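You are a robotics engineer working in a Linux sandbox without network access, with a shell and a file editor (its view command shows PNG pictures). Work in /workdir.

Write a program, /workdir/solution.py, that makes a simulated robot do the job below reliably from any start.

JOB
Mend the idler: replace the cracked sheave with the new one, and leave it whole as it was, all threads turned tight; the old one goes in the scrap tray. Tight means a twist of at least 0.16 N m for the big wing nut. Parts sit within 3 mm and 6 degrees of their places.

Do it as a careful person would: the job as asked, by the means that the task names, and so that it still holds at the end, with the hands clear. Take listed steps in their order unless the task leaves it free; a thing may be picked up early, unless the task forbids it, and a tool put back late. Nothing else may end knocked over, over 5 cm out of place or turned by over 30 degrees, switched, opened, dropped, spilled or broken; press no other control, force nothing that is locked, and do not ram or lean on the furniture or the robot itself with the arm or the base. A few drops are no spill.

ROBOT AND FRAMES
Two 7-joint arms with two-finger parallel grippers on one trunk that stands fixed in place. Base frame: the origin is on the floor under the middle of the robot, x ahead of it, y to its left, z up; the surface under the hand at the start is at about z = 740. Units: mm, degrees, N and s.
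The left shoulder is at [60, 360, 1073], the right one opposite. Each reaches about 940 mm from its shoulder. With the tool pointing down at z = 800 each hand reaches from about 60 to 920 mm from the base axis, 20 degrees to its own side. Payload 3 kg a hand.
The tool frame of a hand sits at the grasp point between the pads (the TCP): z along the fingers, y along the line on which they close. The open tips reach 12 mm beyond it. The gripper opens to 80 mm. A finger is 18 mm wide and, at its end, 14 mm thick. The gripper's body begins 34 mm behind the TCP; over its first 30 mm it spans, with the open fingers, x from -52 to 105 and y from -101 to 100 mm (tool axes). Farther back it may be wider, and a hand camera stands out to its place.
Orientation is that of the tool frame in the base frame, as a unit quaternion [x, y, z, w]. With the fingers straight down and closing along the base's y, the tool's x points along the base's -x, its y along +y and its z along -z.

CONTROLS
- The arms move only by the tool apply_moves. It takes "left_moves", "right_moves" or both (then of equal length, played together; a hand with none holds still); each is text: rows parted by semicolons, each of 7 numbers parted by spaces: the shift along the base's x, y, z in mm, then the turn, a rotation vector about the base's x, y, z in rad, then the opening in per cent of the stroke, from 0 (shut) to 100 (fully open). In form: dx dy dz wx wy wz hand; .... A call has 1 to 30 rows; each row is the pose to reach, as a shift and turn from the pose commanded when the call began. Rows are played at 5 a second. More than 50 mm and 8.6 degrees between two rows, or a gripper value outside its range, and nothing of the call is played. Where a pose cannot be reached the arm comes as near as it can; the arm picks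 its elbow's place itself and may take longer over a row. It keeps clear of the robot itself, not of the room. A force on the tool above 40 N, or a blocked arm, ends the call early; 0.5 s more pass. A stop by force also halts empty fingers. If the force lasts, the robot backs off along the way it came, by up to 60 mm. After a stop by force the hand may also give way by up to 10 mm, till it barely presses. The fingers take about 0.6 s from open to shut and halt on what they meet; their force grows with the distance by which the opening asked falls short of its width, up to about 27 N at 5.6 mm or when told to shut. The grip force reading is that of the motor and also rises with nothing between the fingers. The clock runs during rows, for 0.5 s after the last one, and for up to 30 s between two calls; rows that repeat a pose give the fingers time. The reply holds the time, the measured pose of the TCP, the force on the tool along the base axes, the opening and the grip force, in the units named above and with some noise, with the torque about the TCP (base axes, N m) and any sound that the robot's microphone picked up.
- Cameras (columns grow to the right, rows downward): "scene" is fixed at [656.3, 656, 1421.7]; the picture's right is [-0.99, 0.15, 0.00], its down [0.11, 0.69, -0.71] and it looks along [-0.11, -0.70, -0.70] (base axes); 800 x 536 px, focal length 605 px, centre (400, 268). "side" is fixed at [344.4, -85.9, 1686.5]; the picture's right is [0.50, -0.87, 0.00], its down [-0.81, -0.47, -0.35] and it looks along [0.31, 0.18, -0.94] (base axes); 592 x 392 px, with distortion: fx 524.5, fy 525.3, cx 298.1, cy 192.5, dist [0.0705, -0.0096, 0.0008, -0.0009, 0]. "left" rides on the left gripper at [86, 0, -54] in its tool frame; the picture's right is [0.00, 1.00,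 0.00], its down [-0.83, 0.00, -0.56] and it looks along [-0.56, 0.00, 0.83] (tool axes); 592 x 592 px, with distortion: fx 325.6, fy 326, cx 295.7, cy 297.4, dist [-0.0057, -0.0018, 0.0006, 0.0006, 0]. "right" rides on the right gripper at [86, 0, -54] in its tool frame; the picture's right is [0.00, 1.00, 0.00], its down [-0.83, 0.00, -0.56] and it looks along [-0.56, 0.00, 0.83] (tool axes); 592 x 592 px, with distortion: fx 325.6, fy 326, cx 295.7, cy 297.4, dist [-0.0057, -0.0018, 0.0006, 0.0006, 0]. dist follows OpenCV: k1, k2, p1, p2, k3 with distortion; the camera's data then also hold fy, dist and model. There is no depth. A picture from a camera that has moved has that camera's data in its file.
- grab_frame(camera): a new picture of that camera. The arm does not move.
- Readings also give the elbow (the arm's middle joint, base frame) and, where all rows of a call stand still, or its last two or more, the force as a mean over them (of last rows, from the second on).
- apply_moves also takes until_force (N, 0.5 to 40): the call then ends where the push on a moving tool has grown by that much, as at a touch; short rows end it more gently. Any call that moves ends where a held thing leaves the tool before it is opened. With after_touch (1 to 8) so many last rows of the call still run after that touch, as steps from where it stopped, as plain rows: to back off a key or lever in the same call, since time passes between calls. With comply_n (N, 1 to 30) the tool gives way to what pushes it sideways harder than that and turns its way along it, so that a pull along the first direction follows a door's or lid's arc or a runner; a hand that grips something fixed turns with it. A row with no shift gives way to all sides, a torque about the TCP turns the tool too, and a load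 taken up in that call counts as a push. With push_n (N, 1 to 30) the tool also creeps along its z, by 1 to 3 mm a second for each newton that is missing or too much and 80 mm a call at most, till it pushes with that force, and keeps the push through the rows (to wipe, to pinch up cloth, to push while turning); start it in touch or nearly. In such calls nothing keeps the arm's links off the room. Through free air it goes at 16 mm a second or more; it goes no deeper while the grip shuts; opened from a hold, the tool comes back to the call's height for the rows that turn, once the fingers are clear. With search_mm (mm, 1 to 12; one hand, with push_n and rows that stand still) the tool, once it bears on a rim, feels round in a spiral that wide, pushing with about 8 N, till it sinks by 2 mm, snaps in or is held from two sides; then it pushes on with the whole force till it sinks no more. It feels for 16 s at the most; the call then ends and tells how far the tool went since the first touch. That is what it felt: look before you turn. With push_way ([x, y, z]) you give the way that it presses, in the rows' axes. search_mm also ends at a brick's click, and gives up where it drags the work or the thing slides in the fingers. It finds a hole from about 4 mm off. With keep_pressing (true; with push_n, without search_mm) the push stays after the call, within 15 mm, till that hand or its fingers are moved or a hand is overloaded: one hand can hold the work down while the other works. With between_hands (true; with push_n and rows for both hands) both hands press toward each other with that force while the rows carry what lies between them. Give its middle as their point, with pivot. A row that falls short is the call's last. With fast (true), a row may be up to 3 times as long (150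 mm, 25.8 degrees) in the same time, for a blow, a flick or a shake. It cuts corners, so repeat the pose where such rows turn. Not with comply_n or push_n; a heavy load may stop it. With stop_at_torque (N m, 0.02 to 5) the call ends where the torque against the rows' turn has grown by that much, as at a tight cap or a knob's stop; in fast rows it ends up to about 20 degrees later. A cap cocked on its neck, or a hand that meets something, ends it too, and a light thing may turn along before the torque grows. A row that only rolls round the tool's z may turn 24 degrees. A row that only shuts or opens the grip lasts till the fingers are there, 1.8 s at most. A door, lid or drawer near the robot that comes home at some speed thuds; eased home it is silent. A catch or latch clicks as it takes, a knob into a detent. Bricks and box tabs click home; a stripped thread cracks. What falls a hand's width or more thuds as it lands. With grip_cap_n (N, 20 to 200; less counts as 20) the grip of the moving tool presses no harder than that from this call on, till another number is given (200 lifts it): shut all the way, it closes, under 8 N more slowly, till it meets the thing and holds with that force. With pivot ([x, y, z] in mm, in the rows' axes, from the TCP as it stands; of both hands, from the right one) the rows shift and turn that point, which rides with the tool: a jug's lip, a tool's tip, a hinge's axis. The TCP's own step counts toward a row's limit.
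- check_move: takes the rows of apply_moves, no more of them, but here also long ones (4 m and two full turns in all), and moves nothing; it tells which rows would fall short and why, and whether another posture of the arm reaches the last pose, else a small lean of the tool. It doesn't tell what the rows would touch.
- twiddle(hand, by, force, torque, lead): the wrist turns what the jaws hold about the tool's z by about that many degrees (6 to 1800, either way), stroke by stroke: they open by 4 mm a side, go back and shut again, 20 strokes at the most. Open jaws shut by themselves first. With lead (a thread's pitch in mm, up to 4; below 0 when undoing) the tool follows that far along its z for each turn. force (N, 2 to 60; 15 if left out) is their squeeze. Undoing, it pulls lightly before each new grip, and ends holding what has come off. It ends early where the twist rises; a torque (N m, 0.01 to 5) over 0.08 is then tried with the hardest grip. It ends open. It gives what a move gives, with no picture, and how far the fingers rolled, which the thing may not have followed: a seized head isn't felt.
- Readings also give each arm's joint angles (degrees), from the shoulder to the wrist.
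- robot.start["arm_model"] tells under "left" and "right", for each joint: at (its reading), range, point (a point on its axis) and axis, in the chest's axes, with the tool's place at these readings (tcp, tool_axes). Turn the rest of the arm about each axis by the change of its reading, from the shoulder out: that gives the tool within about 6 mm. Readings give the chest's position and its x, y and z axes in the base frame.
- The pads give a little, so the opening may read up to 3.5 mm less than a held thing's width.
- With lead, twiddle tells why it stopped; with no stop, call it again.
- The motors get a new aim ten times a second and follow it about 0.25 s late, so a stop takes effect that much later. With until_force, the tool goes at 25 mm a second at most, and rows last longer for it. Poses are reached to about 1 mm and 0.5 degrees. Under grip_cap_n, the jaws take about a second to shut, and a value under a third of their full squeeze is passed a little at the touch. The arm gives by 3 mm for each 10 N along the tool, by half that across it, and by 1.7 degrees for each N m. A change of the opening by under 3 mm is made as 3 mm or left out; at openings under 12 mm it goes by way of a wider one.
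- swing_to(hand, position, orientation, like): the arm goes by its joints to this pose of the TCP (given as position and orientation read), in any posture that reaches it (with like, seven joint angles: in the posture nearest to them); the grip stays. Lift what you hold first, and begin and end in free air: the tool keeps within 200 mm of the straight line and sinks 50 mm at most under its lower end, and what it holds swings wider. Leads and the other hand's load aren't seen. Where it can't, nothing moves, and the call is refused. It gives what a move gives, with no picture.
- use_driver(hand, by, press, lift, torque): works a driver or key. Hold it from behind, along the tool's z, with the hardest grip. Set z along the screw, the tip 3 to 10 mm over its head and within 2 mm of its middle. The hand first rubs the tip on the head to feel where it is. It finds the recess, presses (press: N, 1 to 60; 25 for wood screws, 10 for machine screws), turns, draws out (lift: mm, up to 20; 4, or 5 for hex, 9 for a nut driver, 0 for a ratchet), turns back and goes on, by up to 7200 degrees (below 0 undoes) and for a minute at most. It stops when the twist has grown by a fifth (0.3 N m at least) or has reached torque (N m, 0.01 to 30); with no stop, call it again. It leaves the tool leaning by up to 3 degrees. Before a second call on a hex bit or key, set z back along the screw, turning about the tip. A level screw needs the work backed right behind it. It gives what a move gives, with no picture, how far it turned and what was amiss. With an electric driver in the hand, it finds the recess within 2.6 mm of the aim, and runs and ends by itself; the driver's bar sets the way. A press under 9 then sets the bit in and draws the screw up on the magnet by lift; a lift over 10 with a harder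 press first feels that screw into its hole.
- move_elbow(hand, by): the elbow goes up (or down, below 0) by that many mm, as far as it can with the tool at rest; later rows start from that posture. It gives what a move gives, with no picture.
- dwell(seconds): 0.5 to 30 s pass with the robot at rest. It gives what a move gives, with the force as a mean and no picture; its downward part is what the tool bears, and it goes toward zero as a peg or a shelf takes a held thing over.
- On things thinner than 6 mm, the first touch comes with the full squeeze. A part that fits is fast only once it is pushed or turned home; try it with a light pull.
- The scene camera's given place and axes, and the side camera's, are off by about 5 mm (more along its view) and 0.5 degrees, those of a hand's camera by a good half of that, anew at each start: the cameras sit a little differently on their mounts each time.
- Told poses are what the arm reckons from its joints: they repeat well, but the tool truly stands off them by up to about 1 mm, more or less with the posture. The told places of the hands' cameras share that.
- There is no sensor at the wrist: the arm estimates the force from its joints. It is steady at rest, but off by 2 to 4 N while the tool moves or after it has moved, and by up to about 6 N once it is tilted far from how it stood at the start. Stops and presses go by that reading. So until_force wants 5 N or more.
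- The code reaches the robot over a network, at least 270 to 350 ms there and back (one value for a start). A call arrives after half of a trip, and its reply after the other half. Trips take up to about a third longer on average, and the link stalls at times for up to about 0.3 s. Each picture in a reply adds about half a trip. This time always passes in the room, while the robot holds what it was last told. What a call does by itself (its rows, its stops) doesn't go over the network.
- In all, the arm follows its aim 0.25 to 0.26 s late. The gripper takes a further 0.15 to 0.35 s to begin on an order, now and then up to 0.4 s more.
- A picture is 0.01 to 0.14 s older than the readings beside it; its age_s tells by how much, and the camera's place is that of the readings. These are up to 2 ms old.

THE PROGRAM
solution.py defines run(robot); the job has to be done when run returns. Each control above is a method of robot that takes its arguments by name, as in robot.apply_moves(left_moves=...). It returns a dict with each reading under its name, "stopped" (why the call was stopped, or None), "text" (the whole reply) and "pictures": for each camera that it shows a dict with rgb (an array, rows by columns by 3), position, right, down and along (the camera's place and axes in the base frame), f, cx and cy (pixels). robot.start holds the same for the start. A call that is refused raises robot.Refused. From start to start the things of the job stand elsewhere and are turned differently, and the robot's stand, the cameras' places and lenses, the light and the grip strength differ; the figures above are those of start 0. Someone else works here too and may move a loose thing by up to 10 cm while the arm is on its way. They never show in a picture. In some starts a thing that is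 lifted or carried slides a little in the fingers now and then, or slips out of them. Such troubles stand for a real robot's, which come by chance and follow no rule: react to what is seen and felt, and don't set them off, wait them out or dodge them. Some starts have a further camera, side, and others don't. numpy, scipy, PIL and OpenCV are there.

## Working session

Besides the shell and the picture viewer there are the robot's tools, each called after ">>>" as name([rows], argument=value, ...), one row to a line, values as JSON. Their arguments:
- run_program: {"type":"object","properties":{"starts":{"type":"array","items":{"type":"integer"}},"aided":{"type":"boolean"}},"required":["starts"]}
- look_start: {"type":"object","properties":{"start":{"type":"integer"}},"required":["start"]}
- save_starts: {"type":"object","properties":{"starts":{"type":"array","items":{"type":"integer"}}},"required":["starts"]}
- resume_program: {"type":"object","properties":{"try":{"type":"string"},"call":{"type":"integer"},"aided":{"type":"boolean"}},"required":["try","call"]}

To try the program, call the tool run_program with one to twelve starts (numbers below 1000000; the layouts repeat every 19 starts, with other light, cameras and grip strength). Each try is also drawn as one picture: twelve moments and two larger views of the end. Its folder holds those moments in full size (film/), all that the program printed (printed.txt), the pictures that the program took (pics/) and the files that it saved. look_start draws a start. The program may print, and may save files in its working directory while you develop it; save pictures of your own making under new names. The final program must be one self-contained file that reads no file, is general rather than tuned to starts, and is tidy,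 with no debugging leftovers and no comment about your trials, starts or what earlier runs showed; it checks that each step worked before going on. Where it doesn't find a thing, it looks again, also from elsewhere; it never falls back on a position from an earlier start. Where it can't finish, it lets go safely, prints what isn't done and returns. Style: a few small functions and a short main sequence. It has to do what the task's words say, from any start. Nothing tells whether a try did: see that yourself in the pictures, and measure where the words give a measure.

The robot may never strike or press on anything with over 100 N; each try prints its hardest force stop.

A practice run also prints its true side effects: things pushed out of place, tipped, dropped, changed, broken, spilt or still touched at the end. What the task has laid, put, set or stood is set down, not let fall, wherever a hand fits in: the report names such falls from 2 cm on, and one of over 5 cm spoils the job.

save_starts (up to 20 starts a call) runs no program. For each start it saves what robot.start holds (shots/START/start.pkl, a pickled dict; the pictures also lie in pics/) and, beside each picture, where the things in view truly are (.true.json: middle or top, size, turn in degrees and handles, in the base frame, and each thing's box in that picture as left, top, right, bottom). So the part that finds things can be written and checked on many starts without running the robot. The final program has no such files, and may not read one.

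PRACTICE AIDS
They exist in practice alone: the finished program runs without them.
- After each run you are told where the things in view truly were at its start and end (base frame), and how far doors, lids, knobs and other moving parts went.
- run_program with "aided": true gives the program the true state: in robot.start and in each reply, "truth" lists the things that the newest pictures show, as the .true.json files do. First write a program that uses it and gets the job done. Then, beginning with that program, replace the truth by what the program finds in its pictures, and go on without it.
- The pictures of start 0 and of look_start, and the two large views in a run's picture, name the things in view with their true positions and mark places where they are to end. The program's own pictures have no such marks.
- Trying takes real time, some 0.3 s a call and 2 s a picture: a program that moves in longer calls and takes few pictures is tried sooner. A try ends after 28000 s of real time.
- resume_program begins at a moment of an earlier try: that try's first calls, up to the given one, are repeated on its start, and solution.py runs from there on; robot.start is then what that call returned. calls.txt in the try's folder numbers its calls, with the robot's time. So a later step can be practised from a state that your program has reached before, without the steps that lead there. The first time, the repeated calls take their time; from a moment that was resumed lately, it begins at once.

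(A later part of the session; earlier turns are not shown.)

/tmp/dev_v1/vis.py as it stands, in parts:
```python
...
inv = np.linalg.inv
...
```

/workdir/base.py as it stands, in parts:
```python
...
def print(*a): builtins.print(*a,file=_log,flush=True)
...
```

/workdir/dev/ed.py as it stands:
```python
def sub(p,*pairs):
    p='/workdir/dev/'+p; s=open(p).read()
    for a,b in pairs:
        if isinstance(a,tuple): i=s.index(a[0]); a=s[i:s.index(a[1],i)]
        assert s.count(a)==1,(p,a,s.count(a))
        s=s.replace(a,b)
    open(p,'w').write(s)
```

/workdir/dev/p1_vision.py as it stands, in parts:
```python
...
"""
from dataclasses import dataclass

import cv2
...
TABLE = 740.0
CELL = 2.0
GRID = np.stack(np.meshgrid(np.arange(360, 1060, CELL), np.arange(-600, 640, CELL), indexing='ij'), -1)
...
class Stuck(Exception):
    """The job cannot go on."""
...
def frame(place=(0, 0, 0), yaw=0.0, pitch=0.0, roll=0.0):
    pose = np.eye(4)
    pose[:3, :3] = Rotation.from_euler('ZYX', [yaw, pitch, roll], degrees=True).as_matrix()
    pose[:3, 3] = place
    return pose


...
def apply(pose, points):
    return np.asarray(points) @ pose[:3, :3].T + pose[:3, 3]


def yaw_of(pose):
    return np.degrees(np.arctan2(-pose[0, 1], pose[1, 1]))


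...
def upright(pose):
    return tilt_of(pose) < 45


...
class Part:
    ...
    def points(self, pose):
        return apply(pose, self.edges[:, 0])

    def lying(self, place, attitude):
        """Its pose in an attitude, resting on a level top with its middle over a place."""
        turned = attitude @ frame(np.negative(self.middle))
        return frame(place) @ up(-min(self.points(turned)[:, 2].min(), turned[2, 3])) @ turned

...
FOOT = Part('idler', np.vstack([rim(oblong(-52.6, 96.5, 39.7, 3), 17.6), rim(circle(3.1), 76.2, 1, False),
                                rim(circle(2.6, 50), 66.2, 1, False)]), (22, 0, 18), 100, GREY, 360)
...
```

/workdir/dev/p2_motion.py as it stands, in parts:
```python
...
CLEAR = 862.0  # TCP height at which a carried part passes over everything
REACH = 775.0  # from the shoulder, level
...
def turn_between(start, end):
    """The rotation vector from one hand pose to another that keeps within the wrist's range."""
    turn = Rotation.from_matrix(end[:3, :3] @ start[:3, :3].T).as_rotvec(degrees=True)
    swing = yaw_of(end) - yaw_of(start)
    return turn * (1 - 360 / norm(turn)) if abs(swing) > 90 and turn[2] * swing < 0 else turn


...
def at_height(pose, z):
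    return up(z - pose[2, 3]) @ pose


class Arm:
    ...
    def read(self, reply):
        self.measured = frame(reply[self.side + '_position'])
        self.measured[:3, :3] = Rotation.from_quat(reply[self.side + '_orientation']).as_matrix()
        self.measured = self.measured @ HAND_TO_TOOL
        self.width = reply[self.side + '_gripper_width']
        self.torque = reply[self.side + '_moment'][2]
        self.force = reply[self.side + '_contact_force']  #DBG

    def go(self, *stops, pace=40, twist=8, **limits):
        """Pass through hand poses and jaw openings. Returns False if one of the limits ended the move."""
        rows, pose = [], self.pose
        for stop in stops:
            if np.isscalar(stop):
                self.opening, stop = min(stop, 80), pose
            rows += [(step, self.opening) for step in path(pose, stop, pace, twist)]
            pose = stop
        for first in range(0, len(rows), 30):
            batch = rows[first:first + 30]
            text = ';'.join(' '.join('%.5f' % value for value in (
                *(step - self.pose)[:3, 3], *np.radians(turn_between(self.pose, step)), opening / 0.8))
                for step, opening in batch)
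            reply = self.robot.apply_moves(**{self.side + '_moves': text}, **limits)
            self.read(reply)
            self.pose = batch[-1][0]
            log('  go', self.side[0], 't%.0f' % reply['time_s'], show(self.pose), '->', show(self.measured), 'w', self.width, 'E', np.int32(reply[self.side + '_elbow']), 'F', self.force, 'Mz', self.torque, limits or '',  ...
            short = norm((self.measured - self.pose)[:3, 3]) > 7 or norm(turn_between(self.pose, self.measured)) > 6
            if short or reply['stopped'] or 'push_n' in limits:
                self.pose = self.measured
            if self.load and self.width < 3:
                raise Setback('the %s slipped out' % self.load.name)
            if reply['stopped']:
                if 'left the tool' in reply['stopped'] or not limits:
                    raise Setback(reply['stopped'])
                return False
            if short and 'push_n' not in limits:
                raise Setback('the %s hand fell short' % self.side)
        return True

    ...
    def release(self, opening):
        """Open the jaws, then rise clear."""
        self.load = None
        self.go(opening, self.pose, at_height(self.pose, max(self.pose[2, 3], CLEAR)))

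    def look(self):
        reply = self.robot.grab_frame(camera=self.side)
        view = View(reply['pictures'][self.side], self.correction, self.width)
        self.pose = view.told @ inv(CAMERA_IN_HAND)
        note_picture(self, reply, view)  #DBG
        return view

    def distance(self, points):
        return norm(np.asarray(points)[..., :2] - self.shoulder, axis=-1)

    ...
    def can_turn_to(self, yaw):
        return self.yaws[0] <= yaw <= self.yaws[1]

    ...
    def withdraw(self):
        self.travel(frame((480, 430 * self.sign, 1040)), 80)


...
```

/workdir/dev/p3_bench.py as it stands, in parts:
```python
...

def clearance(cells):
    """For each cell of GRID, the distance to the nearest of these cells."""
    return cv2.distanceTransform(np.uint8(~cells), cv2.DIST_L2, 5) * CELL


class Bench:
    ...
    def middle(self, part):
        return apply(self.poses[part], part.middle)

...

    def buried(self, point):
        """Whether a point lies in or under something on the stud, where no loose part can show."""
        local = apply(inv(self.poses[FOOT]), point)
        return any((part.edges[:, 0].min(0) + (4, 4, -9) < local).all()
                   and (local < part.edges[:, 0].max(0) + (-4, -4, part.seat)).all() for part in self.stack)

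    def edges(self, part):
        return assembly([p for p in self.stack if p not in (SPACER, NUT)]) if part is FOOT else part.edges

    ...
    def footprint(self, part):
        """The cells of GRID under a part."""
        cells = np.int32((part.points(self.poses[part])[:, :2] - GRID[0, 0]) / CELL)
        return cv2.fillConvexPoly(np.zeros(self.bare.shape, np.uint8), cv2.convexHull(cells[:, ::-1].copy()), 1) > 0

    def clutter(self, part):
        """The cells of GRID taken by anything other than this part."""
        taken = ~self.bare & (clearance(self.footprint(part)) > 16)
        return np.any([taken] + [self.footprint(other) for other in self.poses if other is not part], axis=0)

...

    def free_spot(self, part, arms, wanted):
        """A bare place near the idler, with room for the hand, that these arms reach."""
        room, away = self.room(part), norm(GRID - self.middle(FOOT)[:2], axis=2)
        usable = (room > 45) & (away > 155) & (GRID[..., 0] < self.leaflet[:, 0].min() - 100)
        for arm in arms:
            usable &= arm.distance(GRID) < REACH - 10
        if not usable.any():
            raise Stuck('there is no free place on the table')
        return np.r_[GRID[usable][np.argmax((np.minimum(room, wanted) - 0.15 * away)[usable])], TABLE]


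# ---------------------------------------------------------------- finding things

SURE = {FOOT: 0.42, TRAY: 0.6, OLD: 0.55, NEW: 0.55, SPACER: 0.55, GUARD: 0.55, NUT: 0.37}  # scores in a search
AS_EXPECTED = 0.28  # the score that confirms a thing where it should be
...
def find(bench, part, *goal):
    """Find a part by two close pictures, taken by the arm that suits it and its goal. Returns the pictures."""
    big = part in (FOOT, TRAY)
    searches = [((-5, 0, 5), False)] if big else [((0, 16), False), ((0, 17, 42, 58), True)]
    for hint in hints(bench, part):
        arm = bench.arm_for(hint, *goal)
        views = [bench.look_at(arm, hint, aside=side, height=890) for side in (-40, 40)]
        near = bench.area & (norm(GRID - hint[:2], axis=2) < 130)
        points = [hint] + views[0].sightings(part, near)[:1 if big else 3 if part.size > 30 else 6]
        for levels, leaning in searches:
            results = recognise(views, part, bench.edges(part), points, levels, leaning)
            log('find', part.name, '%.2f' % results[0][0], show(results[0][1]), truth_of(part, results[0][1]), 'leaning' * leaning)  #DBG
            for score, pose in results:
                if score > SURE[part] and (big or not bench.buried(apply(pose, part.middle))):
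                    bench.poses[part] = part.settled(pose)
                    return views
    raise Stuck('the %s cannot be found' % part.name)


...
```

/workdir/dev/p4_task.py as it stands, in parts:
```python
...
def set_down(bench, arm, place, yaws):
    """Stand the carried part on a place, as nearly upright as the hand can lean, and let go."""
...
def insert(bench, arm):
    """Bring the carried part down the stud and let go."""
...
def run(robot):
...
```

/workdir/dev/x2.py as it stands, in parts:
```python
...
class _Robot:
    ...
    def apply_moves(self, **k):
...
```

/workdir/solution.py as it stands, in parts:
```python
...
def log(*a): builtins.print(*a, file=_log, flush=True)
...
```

```bash
cd /workdir; cat dev/p4_task.py; cat dev/dbg.py; cat dev/build.py
```

```text
# ---------------------------------------------------------------- handling

def easiest(bench, arm, part, hands, opening, liked=0):
    """Of these hand poses, the one that best misses other things, near the yaw that is liked; and its intrusion."""
    points = bench.obstacles(part)
    points = points[norm(points - hands[0][:3, 3], axis=1) < 220]

    def cost(hand):
        stretch = max(arm.distance(apply(hand, (0, 0, 200))) - REACH, 0)
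        return max(intrusion(hand, opening, points), -4) + stretch / 5 + abs(wrap(yaw_of(hand) - liked)) / 50

    hand = min((hand for hand in hands if arm.can_turn_to(yaw_of(hand))), key=cost)
    return hand, intrusion(hand, opening, points)


def grips(part, pose):
    """The hand poses that can hold a part: along its bore, or across it if it lies on its side."""
    if upright(pose):
        spins = {GUARD: (0, 180), NUT: (0, 25, -25, 180, 155, -155)}.get(part, np.arange(0, 360, 10) - yaw_of(pose))
        return [pose @ frame((part.middle[0], 0, part.grip), spin) for spin in spins]
    spins, lean = heading(pose[:, 2]) + np.array([0, 180]), -20 if tilt_of(pose) < 105 else 0
    if part is NUT:  # by the tips of its wings, with the fingertips down on the table
        centre = (*apply(pose, (0, 0, 15))[:2], part.points(pose)[:, 2].min() + (8 if lean else 5))
        return [frame(centre, spin, lean) @ frame((3, 0, 5)) for spin in spins]
    return [frame(apply(pose, part.middle), spin, lean) @ frame((-3, 0, 8)) for spin in spins]


def close_on(arm, grip, width):
    """Come down to a grip from just above it and shut the jaws; whether they found this width."""
    arm.go(grip @ up(24))
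    gap = arm.lower(grip, 8)
    arm.go(0)
    return gap < 4 and abs(arm.width - width) < 3


def drag_clear(bench, arm, part):
    """Slide a hemmed-in part into the open under the shut fingertips; one on its edge topples on the way."""
    pose, middle, room = bench.poses[part], bench.middle(part), bench.room(part)

    def worth(way):
        cells = np.int32((middle[:2] + np.outer(range(10, 101, 10), way[:2]) - GRID[0, 0]) / CELL)
        return room[tuple(np.clip(cells, 0, np.array(room.shape) - 1).T)].mean() + 20 * abs(way @ pose[:3, 2])

    shift = 60 * max((frame(yaw=yaw)[:3, 0] for yaw in range(0, 360, 10)), key=worth)
    if bench.in_tray(part):
        shift = (bench.middle(TRAY) - middle) * (1, 1, 0)
    spins = [spin for spin in range(0, 360, 10) if part is not NUT or abs(wrap(spin, 180)) > 45]
    top = part.points(pose)[:, 2].max()
    hands = [frame((*middle[:2], top + 12), yaw_of(pose) + spin) for spin in spins]
    hand, depth = easiest(bench, arm, part, hands, 0)
    log('drag', part.name, show(hand), 'intrusion %.1f' % depth, 'shift', shift)  #DBG
    arm.travel(up(15) @ hand, 0)
    arm.lower(at_height(hand, middle[2] + 10), 5)
    arm.go(frame(shift) @ arm.pose, pace=5, push_n=5)
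    arm.go(at_height(arm.pose, CLEAR))
    bench.poses[part] = frame(shift) @ pose


def pick(bench, arm, part, liked=0):
    """Grip a located part and lift it clear."""
    pose, fitted = bench.poses[part], part in bench.stack
    width = 44 if part is NUT and not upright(pose) else part.width
    if not upright(pose):
        liked = heading(-pose[:, 2])
    grip, depth = easiest(bench, arm, part, grips(part, pose), width + 18, liked)
    log('grip', part.name, show(grip), 'intrusion %.1f' % depth)  #DBG
    if not fitted and (depth > 1 or bench.missed is part or part is GUARD and not upright(pose)):
        bench.missed = None
        drag_clear(bench, arm, part)
        raise Setback('the %s had to be drawn clear first' % part.name)
    arm.travel(grip @ up(45), width + 18)
    view, middle = bench.look(arm), bench.middle(part)
    score, seen = fit([view], part.edges, pose, (2, 2, 0, 0, 0, 3) if upright(pose) else (1,) * 6)
    log('pick', part.name, '%.2f' % score, show(seen), truth_of(part, seen))  #DBG
    if score < AS_EXPECTED:
        raise Setback('the %s is not where it was' % part.name)
    shift = frame(view.level_with(apply(seen, part.middle), middle[2]) - middle)
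    if not close_on(arm, shift @ grip, width):
        bench.missed = part
        raise Setback('the jaws missed the %s' % part.name)
    lift(bench, arm, part, inv(arm.pose) @ shift @ pose)


def lift(bench, arm, part, held):
    arm.load, arm.held = part, held
    bench.fallen.discard(part)
    arm.go(at_height(arm.pose, CLEAR), pace=12 if part in bench.stack else 20)
    bench.stack = [other for other in bench.stack if other is not part]


def set_down(bench, arm, place, yaws):
    """Stand the carried part on a place, as nearly upright as the hand can lean, and let go."""
    part, opening = arm.load, arm.width + 18
    lean = wrap(np.degrees(np.arctan2(arm.held[0, 2], arm.held[2, 2])), 360 if part is NUT else 180)
    if part is NUT and not -75 < lean < 50:
        lean -= np.sign(lean) * 85
    pitch = np.clip(-lean, -20, 45)
    hands = [part.lying(place, frame(yaw=yaw, pitch=pitch) @ frame(-arm.held[:3, 3]) @ arm.held) @ inv(arm.held)
             for yaw in yaws]
    goal, depth = easiest(bench, arm, part, hands, opening, yaws[0])
    log('set down', part.name, show(goal), 'intrusion %.1f' % depth)  #DBG
    arm.travel(up(25) @ goal)
    if arm.lower(up(-3 if upright(goal @ arm.held) else 0.5) @ goal) > 17:
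        raise Setback('something lies where the %s was to go' % part.name)
    bench.poses[part] = goal @ arm.held
    arm.release(opening)


def park(bench, arm, yaws=(0, 40, -40), arms=()):
    if not upright(arm.held):  # turned so that the next grip can come from either side
        yaws = [yaw for yaw in range(-150, 151, 20) if arm.can_turn_to(wrap(yaw + 180))]
    set_down(bench, arm, bench.free_spot(arm.load, arms or [arm], 75 if upright(arm.held) else 115), yaws)


def insert(bench, arm):
    """Bring the carried part down the stud and let go."""
    part = arm.load
    if part.period:
        yaw = arm.sweep[1] if part is NUT else wrap(yaw_of(bench.poses[FOOT]) - yaw_of(arm.held))
    else:
        hands = [frame(bench.stud, yaw) @ up(part.seat + part.grip) for yaw in range(-90, 91, 10)]
        yaw = yaw_of(easiest(bench, arm, part, hands, part.width + 18)[0])
    if not arm.can_turn_to(yaw):
        return park(bench, arm, [np.clip(yaw, *arm.yaws)])
    view = bench.look_at(arm, bench.stud, yaw)
    place_idler(bench, [view])
    for again in (False, True):
        check_load(arm, arm.look() if again else view)
        spin = yaw_of(bench.poses[FOOT]) if part is GUARD else yaw + yaw_of(arm.held)
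        axis = frame(bench.stud, spin) @ inv(arm.held)
        arm.go(up(82) @ axis)
    feel_home(arm, axis[2, 3] + (68 if part is NUT else part.seat))
    arm.load, bench.poses[part] = None, arm.pose @ arm.held
    if part is NUT:
        start_thread(arm)
    arm.release(part.width + 18)


def feel_home(arm, home):
    """Lower a part over the stud till the hand is at this height; where it catches, feel round for the way."""
    for _ in range(4):
        if arm.lower(at_height(arm.pose, home - 2)) < 5:
            return
        arm.go(arm.pose, arm.pose, push_n=8, search_mm=2.5)
    raise Setback('the %s does not go on to the stud' % arm.load.name)


# ---------------------------------------------------------------- the wing nut

PITCH = 1.25
NUT_OPENING = 54
TWIST = 0.35  # N m; well over the 0.16 that counts as tight, to allow for the reading's noise


def screwed(pose, yaw):
    """The hand pose that follows the thread to another yaw."""
    return frame(pose[:3, 3] + [0, 0, PITCH * (yaw - yaw_of(pose)) / 360], yaw)


def regrip(arm, yaw):
    """Let go of the nut, swing to a yaw and grip it again."""
    back = frame(arm.pose[:3, 3], yaw)
    arm.go(NUT_OPENING, back, back, 0, twist=22.5)
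    if abs(arm.width - NUT.width) > 3:
        raise Setback('the jaws missed the wing nut')


def thread_holds(arm):
    """Try the gripped nut with a light pull."""
    start, level = arm.pose, arm.measured[2, 3]
    arm.go(up(3.5) @ start, 0, pace=2)
    rise = arm.measured[2, 3] - level
    arm.go(start)
    return rise < 1.8


def grip_nut(bench):
    """Grip the nut where it sits on the stud; returns the arm."""
    arm, pose = bench.busy, bench.poses[NUT]
    grip = frame((*bench.stud[:2], pose[2, 3] + NUT.grip), arm.swept(yaw_of(pose)))
    arm.travel(grip @ up(40), NUT_OPENING)
    place_idler(bench, [bench.look(arm)])
    if not close_on(arm, frame((*bench.stud[:2], grip[2, 3]), yaw_of(grip)), NUT.width):
        raise Setback('the jaws missed the wing nut')
    return arm


def unscrew(bench):
    locate(bench, NUT)
    if NUT not in bench.stack:
        return True
    arm = grip_nut(bench)
    top = TABLE + 68.5 + NUT.grip
    for _ in range(22):
        goal = screwed(arm.pose, arm.sweep[1])
        arm.go(at_height(goal, min(goal[2, 3], top)), twist=22.5)
        if arm.pose[2, 3] > top - 2.2 and not thread_holds(arm):
            lift(bench, arm, NUT, up(-NUT.grip))
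            park(bench, arm)
            return True
        regrip(arm, arm.sweep[0])
    raise Setback('the wing nut does not come off')


def start_thread(arm):
    """Turn the nut, pressing lightly, until the thread has caught it."""
    for _ in range(4):
        arm.go(up(-0.9) @ screwed(arm.pose, arm.sweep[0]), twist=22.5)
        arm.go(up(0.9) @ arm.pose)
        if thread_holds(arm):
            return
        regrip(arm, arm.sweep[1])


def twist_home(arm, lowest):
    """Turn the gripped nut slowly until it resists, then by small steps until it bears the twist."""
    end, idle, steps = arm.sweep[0], 0.0, 0
    while arm.pose[2, 3] > lowest:
        yaw = yaw_of(arm.pose)
        if yaw < end + 1:
            regrip(arm, yaw + 180)
            steps = 0
        elif steps:
            arm.go(screwed(arm.pose, yaw - 1), 0, 0)
            if arm.torque - idle > TWIST:
                return
            steps = 8 if arm.torque - idle > 0.12 else steps - 1
        elif not arm.go(screwed(arm.pose, end), twist=3, stop_at_torque=0.3):
            idle, steps = arm.torque, 8
    raise Setback('the wing nut does not tighten')


def tighten(bench):
    """Run the nut down by quick strokes, twist it home and see that it is seated."""
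    if not put_on(bench, NUT):
        return False
    arm = grip_nut(bench)
    home = TABLE + NUT.seat + NUT.grip
    while arm.pose[2, 3] > home + 2 and arm.go(screwed(arm.pose, arm.sweep[0]), twist=22.5, stop_at_torque=0.45):
        regrip(arm, arm.sweep[1])
    twist_home(arm, home - 2.5)
    arm.release(NUT_OPENING)
    locate(bench, NUT)
    return seated(bench, NUT)


# ---------------------------------------------------------------- the steps

def seated(bench, part):
    pose = inv(bench.poses[FOOT]) @ bench.poses[part]
    return part in bench.stack and abs(pose[2, 3] - part.seat) < 2.5 and (part is not GUARD or abs(yaw_of(pose)) < 4)


def get_bearings(bench):
    find(bench, TRAY)
    find(bench, FOOT)
    return True


def take_off(bench, part):
    """Get a part off the idler and on to the table."""
    if part not in bench.stack and part not in bench.fallen:
        return True
    locate(bench, part)
    arm = bench.busy
    yaw = arm.swept(yaw_of(bench.poses[FOOT])) if part is GUARD else 0
    pick(bench, arm, part, yaw)
    park(bench, arm, [yaw])
    return True


def scrap(bench):
    """Put the cracked sheave in the tray, by way of the table if no arm reaches both."""
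    find(bench, TRAY)
    tray = bench.poses[TRAY]
    locate(bench, OLD, tray[:3, 3])
    if bench.in_tray(OLD) and OLD not in bench.fallen:
        return True
    arm = bench.busy
    pick(bench, arm, OLD)
    if arm.distance(tray[:3, 3]) > REACH + 20 or not upright(arm.held):
        park(bench, arm, arms=bench.arms)
        return False
    yaw = wrap(yaw_of(tray) + 90, 180)
    score, tray = fit([bench.look_at(arm, tray[:3, 3], yaw)], TRAY.edges, tray, (3, 3, 0, 0, 0, 3))
    log('tray', '%.2f' % score)  #DBG
    if score < SURE[TRAY]:
        raise Setback('the scrap tray is not where it was')
    set_down(bench, arm, arm.within_reach(tray @ up(4))[:3, 3], [yaw])
    return False


def put_on(bench, part):
    """Fit a part, by way of the table if it has to be stood up or no arm reaches both it and the stud."""
    locate(bench, part, bench.stud)
    if part not in bench.fallen and (seated(bench, part) or part is NUT and part in bench.stack):
        return True
    arm, foot_yaw = bench.busy, yaw_of(bench.poses[FOOT])
    pick(bench, arm, part, arm.swept(foot_yaw) - foot_yaw + yaw_of(bench.poses[part]) if part is GUARD else 0)
    if arm.distance(bench.stud) > REACH:
        park(bench, arm, arms=bench.arms)
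    elif not upright(arm.held):
        park(bench, arm)
    else:
        insert(bench, arm)
    return False


def let_go(bench):
    """Free the working hand: set down what it carries, or note where that fell."""
    arm = bench.busy
    for _ in range(3):
        if arm.load and arm.width > 3:
            try:
                arm.go(at_height(arm.pose, CLEAR), pace=12)
                bench.stack = [other for other in bench.stack if other is not arm.load]
                bench.look(arm)
                park(bench, arm)
            except Setback as setback:
                print(setback)
    if arm.load:
        bench.poses[arm.load] = arm.load.lying((*arm.pose[:2, 3], TABLE), frame())
        bench.fallen.add(arm.load)
    arm.release(max(arm.width + 18, arm.opening, 40))


def achieve(bench, what, step, *arguments):
    """Repeat a step until it finds its goal reached."""
    for _ in range(20):
        log('==', what)  #DBG
        try:
            if step(bench, *arguments):
                return
        except Setback as setback:
            print('%s: %s; trying again' % (what, setback))
            log('SETBACK', setback)  #DBG
            let_go(bench)
    raise Stuck('too many attempts')


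def run(robot):
    bench = Bench(robot)
    steps = [('find the tray and the idler', get_bearings)]
    steps += [('set up the %s camera' % arm.side, calibrate, arm) for arm in bench.arms]
    steps += [('unscrew the wing nut', unscrew)]
    steps += [('take off the ' + part.name, take_off, part) for part in (NUT, GUARD, SPACER)]
    steps += [('scrap the cracked sheave', scrap)]
    steps += [('fit the ' + part.name, put_on, part) for part in (NEW, SPACER, GUARD, NUT)]
    steps += [('tighten the wing nut', tighten), ('check the scrap tray', scrap)]
    try:
        while steps:
            achieve(bench, *steps[0])
            steps.pop(0)
        print('The idler is mended.')
    except (Stuck, Setback, robot.Refused) as trouble:
        print('Stopped, as %s. Not done: %s.' % (trouble, ', '.join(step[0] for step in steps)))
        let_go(bench)
    bench.busy.withdraw()


import builtins, pickle, time, traceback  #DBG
np.set_printoptions(precision=2, suppress=True, linewidth=250)
_log = open('log.txt', 'w'); _truth = {}; _shots = []
def log(*a): builtins.print(*a, file=_log, flush=True)
def show(p):
    if p is None: return 'None'
    return '[%.1f %.1f %.1f y%.1f t%.1f,%.1f]' % (*p[:3, 3], yaw_of(p), *np.degrees(np.arcsin(np.clip(p[:2, 2], -1, 1)))) + ('DOWN' if p[2, 2] < 0 else '')
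def extras(reply): return [l for l in reply['text'].split('\n') if not l.startswith(('left', 'right', 'chest', 'time_s', 'stopped')) and l.strip()]
_names = {'idler': 'idler foot', 'new sheave': 'sheave', 'spacer': 'idler spacer', 'cable guard': 'yellow cable guard', 'wing nut': 'big wing nut'}
def note_picture(arm, reply, view):
    _truth.update({t['name']: t for t in reply.get('truth', []) or [] if 'centre' in t})
    _shots.append(dict(side=arm.side, told=view.told, correction=arm.correction, width=arm.width, truth=dict(_truth)))
    log('  pic', len(_shots) - 1, arm.side[0], show(arm.pose))
    pickle.dump(_shots, open('shots.pkl', 'wb'))
def truth_of(part, pose):
    t = _truth.get(_names.get(part.name, part.name))
    if t is None or pose is None: return ''
    return 'err %s tyaw %s ttilt %s' % (apply(pose, {'idler': (22, 0, 38), 'scrap tray': (0, 0, 15)}.get(part.name, part.middle)) - t['centre'], t['yaw'], t['tilt'])
import sys
final='final' in sys.argv
src=[open(f'/workdir/dev/{n}.py').read() for n in ('p1_vision','p2_motion','p3_bench','p4_task')]
if final: text=''.join(l for l in ''.join(src).splitlines(True) if '#DBG' not in l)
else: text=src[0]+open('/workdir/dev/dbg.py').read()+''.join(src[1:])
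extra=[a for a in sys.argv[1:] if a.endswith('.py')]
for e in extra: text+=open(e).read()
open('/workdir/solution.py','w').write(text); compile(text,'solution.py','exec'); print(len(text.splitlines()),'lines')
```

```bash
cd /workdir; export PYTHONPATH=$PYTHONPATH:/workdir/dev; cat dev/ed.py; cat dev/x5.py; grep -rn "check_move" runs/0*/calls.txt | head -3; grep -rhn "in reach\|fall short" runs/0*/log.txt runs/0*/printed.txt | cut -c1-400 | head -5
```

```text
def sub(p,*pairs):
    p='/workdir/dev/'+p; s=open(p).read()
    for a,b in pairs:
        if isinstance(a,tuple): i=s.index(a[0]); a=s[i:s.index(a[1],i)]
        assert s.count(a)==1,(p,a,s.count(a))
        s=s.replace(a,b)
    open(p,'w').write(s)

# practice only: tumble a part again and again, and stand it up
def tumble(bench, arm):
    part = arm.load; spot = bench.free_spot(part, [arm], 115); yaw = arm.sign * _rng.choice([_rng.uniform(30, 80), _rng.uniform(-150, -110)])
    if part is NUT: hand = frame(spot + [0, 0, 72], yaw, _rng.uniform(0, 35), _rng.choice([-1, 1]) * _rng.uniform(35, 42))
    elif part is GUARD: hand = frame(spot + [0, 0, 72], yaw, 0, _rng.choice([-1, 1]) * 42)
    else: hand = frame(spot + [0, 0, 62], arm.sign * _rng.uniform(50, 80), _rng.uniform(60, 70))
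    arm.travel(at_height(hand, 870)); arm.go(hand); arm.load = None
    log('TUMBLE', part.name, show(hand), show(arm.measured))
    arm.go(70, hand, at_height(hand, 880)); bench.poses[part] = part.lying(spot, frame())
def cycle(bench, part):
    locate(bench, part, *([bench.stud] if part in bench.stack else [])); arm = bench.busy
    ok = upright(bench.poses[part]); log('STATE', part.name, 'tilt %.0f' % tilt_of(bench.poses[part]), truth_of(part, bench.poses[part]))
    pick(bench, arm, part)
    if ok: tumble(bench, arm); return True
    park(bench, arm); return False
def run(robot):
    global _rng
    _rng = np.random.default_rng(int(robot.start['pictures']['left']['rgb'].sum()))
    bench = Bench(robot); achieve(bench, 'bearings', get_bearings)
    for arm in bench.arms: achieve(bench, 'cal', calibrate, arm)
    achieve(bench, 'unscrew', unscrew)
    for part, n in PLAN:
        for k in range(n): achieve(bench, 'cycle', cycle, part)
PLAN = [(NUT, 8)]
runs/003_start0/calls.txt:1:1 0.2 s check_move
runs/004_start0/calls.txt:1:1 0.2 s check_move
runs/005_start0/calls.txt:1:1 0.2 s check_move
4:dict_keys(['stopped', 'text', 'left hand would fall short', 'truth', 'pictures']) left hand would fall short: row 1, 2 (row 1: the arm would meet the other arm; short by 0.0 mm and 74.0 degrees; another posture of the arm reaches the last pose)
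5:dict_keys(['stopped', 'text', 'left hand would fall short', 'truth', 'pictures']) left hand would fall short: row 1, 2 (row 1: the arm would meet the other arm; short by 0.0 mm and 47.0 degrees; another posture of the arm reaches the last pose)
6:dict_keys(['stopped', 'text', 'left hand would fall short', 'truth', 'pictures']) left hand would fall short: row 1, 2 (row 1: the arm would meet the other arm; short by 0.0 mm and 45.0 degrees; another posture of the arm reaches the last pose)
7:dict_keys(['stopped', 'text', 'every row is in reach', 'truth', 'pictures']) every row is in reach
1:{'stopped': None, 'text': 'right hand would fall short: row 2 (row 2: the arm is stretched; short by 194.0 mm and 0.0 degrees; no clear posture reaches the last pose from here)', 'right hand would fall short': 'row 2 (row 2: the arm is stretched; short by 194.0 mm and 0.0 degrees; no clear posture reaches the last pose from here)', 'truth': [{'name': 'idler foot', 'centre': [635.0, -3.0, 778.0],
```

```bash
cd /workdir; ls runs | tail -30; cat dev/rv.py; df -h /workdir | tail -1
```

```text
012_start0
012_start1
012_start2
013_start3
013_start4
013_start5
013_start6
014_start4
015_start4
016_start10
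016_start7
016_start8
016_start9
017_start11
017_start12
017_start13
017_start14
017_start15
017_start16
018_start0
018_start1
018_start17
018_start18
019_start1
020_start1
021_start1
021_start2
021_start3
021_start4
022_start1
import sys,glob,pickle,json,cv2,numpy as np
sys.path.insert(0,'/workdir/dev')
from load import pic
from draw import draw
exec(open('/workdir/dev/p1_vision.py').read()+open('/workdir/dev/p2_motion.py').read())
np.set_printoptions(precision=2, suppress=True, linewidth=250)
def show(p):
    if p is None: return 'None'
    return '[%.2f %.2f %.2f y%.1f t%.1f,%.1f]' % (*p[:3, 3], yaw_of(p), *np.degrees(np.arcsin(np.clip(p[:2, 2], -1, 1)))) + ('DOWN' if p[2, 2] < 0 else '')
_c={}
def run(name):
    if name not in _c:
        d='/workdir/runs/'+name
        files=sorted((f for f in glob.glob(d+'/pics/*.png') if not f.split('/')[-1].startswith('000')),key=lambda f:int(f.split('/')[-1].split('_')[0]))
        _c[name]=files,pickle.load(open(d+'/shots.pkl','rb'))
    return _c[name]
def rv(name,k):
    files,shots=run(name); s=shots[k]; p=pic(files[k])
    for i,key in enumerate(('right','down','along','position')): p[key]=s['told'][:3,i]
    v=View(p,s['correction'],s['width']); v.truth=s['truth']; v.hand=v.told@inv(CAMERA_IN_HAND); v.file=files[k]
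    return v
def tile(ims,cols,name='/workdir/v/a.png'):
    H=max(i.shape[0] for i in ims);W=max(i.shape[1] for i in ims)
    ims=[np.pad(i,((0,H-i.shape[0]),(0,W-i.shape[1]),(0,0))) for i in ims]
    while len(ims)%cols: ims.append(np.zeros_like(ims[0]))
    cv2.imwrite(name,np.vstack([np.hstack(ims[i:i+cols]) for i in range(0,len(ims),cols)]))
def crop(v,point,half=50,sc=4,edges=None,pose=None):
    u=v.pixels(apply(inv(v.pose),point)); x0,y0=np.clip(np.int32(u)-half,0,592-2*half)
    im=cv2.resize(v.rgb[y0:y0+2*half,x0:x0+2*half,::-1],None,fx=sc,fy=sc,interpolation=cv2.INTER_CUBIC)
    if edges is not None:
        _,uv,_=v.outline(moved(edges,inv(v.pose)@pose))
        for p in uv: cv2.circle(im,tuple((((p-[x0,y0]+.5)*sc-.5)*16).astype(int)),14,(0,0,255),-1,cv2.LINE_AA,4)
    return im
/dev/vda        252G  2.8G   79G   4% /
```

```bash
cd /workdir; export PYTHONPATH=$PYTHONPATH:/workdir/dev; cp -r dev /tmp/dev_backup1; python3 - <<'EOF'
from ed import sub
sub('p2_motion.py',
("""    def go(self, *stops, pace=40, twist=8, **limits):""",
'''    def moves(self, rows):
        """The robot's argument for rows of a hand pose and a jaw opening."""
        numbers = [(*(pose - self.pose)[:3, 3], *np.radians(turn_between(self.pose, pose)), opening / 0.8)
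                   for pose, opening in rows]
        return {self.side + '_moves': ';'.join(' '.join('%.5f' % value for value in row) for row in numbers)}

    def reaches(self, pose):
        rows = [(at_height(pose, CLEAR), self.opening), (pose, self.opening)]
        return 'fall short' not in self.robot.check_move(**self.moves(rows))['text']

    def go(self, *stops, pace=40, twist=8, **limits):'''),
(("            text = ';'.join(' '.join('%.5f' % value for value in (\n","            self.read(reply)"),
"            reply = self.robot.apply_moves(**self.moves(batch), **limits)\n"),
("""        self.force = reply[self.side + '_contact_force']  #DBG
""","""        self.force = reply[self.side + '_contact_force']  #DBG
"""),
)
sub('p3_bench.py',
(("    def buried(self, point):","    def edges(self, part):"),
'''    def could_lie_at(self, point):
        """Whether a loose part could show at a point: over the table, and not in or under a fitted part."""
        local = apply(inv(self.poses[FOOT]), point)
        buried = any((part.edges[:, 0].min(0) + (4, 4, -9) < local).all()
                     and (local < part.edges[:, 0].max(0) + (-4, -4, part.seat)).all() for part in self.stack)
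        return self.area[cells_of(point)] and not buried

'''),
("not bench.buried(apply(pose, part.middle))","bench.could_lie_at(apply(pose, part.middle))"),
("def clearance(cells):",'''def cells_of(points):
    """The rows and the columns of GRID under points."""
    return tuple(np.clip(np.int32((points[..., :2] - GRID[0, 0]) / CELL), 0, np.array(GRID.shape[:2]) - 1).T)


def clearance(cells):'''),
(("        cells = np.int32((part.points(self.poses[part])","    def clutter"),
'''        hull = cv2.convexHull(np.int32(np.column_stack(cells_of(part.points(self.poses[part]))[::-1])))
        return cv2.fillConvexPoly(np.zeros(self.bare.shape, np.uint8), hull, 1) > 0

'''),
(("    def free_spot(self, part, arms, wanted):","\n\n# ---------------------------------------------------------------- finding"),
'''    def free_spot(self, part, arms, wanted, near):
        """A bare place that these arms reach, with as much as it can of the room wanted, and near a point."""
        room = self.room(part)
        usable = (room > 45) & (norm(GRID - self.middle(FOOT)[:2], axis=2) > 155)
        usable &= GRID[..., 0] < self.leaflet[:, 0].min() - 100
        for arm in arms:
            usable &= arm.distance(GRID) < REACH - 10
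        if not usable.any():
            raise Stuck('there is no free place on the table')
        worth = np.minimum(room, wanted) - 0.15 * norm(GRID - near[:2], axis=2)
        return np.r_[GRID[usable][worth[usable].argmax()], TABLE]
'''),
)
sub('p4_task.py',
("""    hand = min((hand for hand in hands if arm.can_turn_to(yaw_of(hand))), key=cost)
""","""    hands = sorted((hand for hand in hands if arm.can_turn_to(yaw_of(hand))), key=cost)
    hand = next(filter(arm.reaches, hands[:8]), hands[0])
"""),
(("        cells = np.int32((middle[:2] + np.outer","\n    shift = 60 *"),
"""        return room[cells_of(middle + np.outer(range(10, 101, 10), way))].mean() + 20 * abs(way @ pose[:3, 2])
"""),
("not -75 < lean < 50","not -88 < lean < 50"),
(("def park(bench, arm","def insert(bench"),
'''def park(bench, arm, yaws=(0, 40, -40), arms=()):
    """Set the carried part down on the bare table, within reach of this arm or of all the arms given."""
    room, near = 75, bench.middle(FOOT)
    if not upright(arm.held):  # where the hand can lean freely, turned so that the next grip can come from either side
        room, near = 115, (600, 150 * arm.sign)
        yaws = arm.sign * np.array([30, 45, 60, 75, -105, -120])
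    set_down(bench, arm, bench.free_spot(arm.load, arms or [arm], room, near), yaws)


'''),
(("def let_go(bench):","def run(robot):"),
'''def let_go(bench):
    """Free the working hand: set down what it carries, or note where that fell."""
    arm = bench.busy
    if arm.load and arm.width > 3:
        arm.go(at_height(arm.pose, CLEAR), pace=12)
        bench.stack = [other for other in bench.stack if other is not arm.load]
        bench.look(arm)
        return park(bench, arm)
    if arm.load:
        bench.poses[arm.load] = arm.load.lying((*arm.pose[:2, 3], TABLE), frame())
        bench.fallen.add(arm.load)
    arm.release(max(arm.width + 18, arm.opening, 40))


def achieve(bench, what, step, *arguments):
    """Repeat a step until it finds its goal reached, freeing the hand after each setback."""
    set_back = False
    for _ in range(25):
        log('==', what)  #DBG
        try:
            if set_back:
                let_go(bench)
                set_back = False
            if step(bench, *arguments):
                return
        except Setback as setback:
            print('%s: %s; trying again' % (what, setback))
            log('SETBACK', setback)  #DBG
            set_back = True
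    raise Stuck('it took too many attempts to ' + what)


def stand_back(bench):
    if bench.busy.load or bench.busy.pose[2, 3] < CLEAR - 3:
        let_go(bench)
    bench.busy.withdraw()
    return True


'''),
)
s=open('dev/p4_task.py').read()
i=s.index("    steps += [('tighten the wing nut'")
s=s[:i]+'''    steps += [('tighten the wing nut', tighten), ('check the scrap tray', scrap), ('stand back', stand_back)]
    try:
        while steps:
            achieve(bench, *steps[0])
            steps.pop(0)
        print('The idler is mended.')
    except (Stuck, robot.Refused) as trouble:
        print('Stopped, as %s. Not done: %s.' % (trouble, ', '.join(step[0] for step in steps)))
        with suppress(Stuck, robot.Refused):
            achieve(bench, 'stand back', stand_back)
'''
open('dev/p4_task.py','w').write(s)
sub('p1_vision.py',("from dataclasses import dataclass\n","from contextlib import suppress\nfrom dataclasses import dataclass\n"))
EOF
python3 dev/build.py; python3 -m pyflakes solution.py 2>&1 | head
```

```text
1135 lines
python3.13: No module named pyflakes
```

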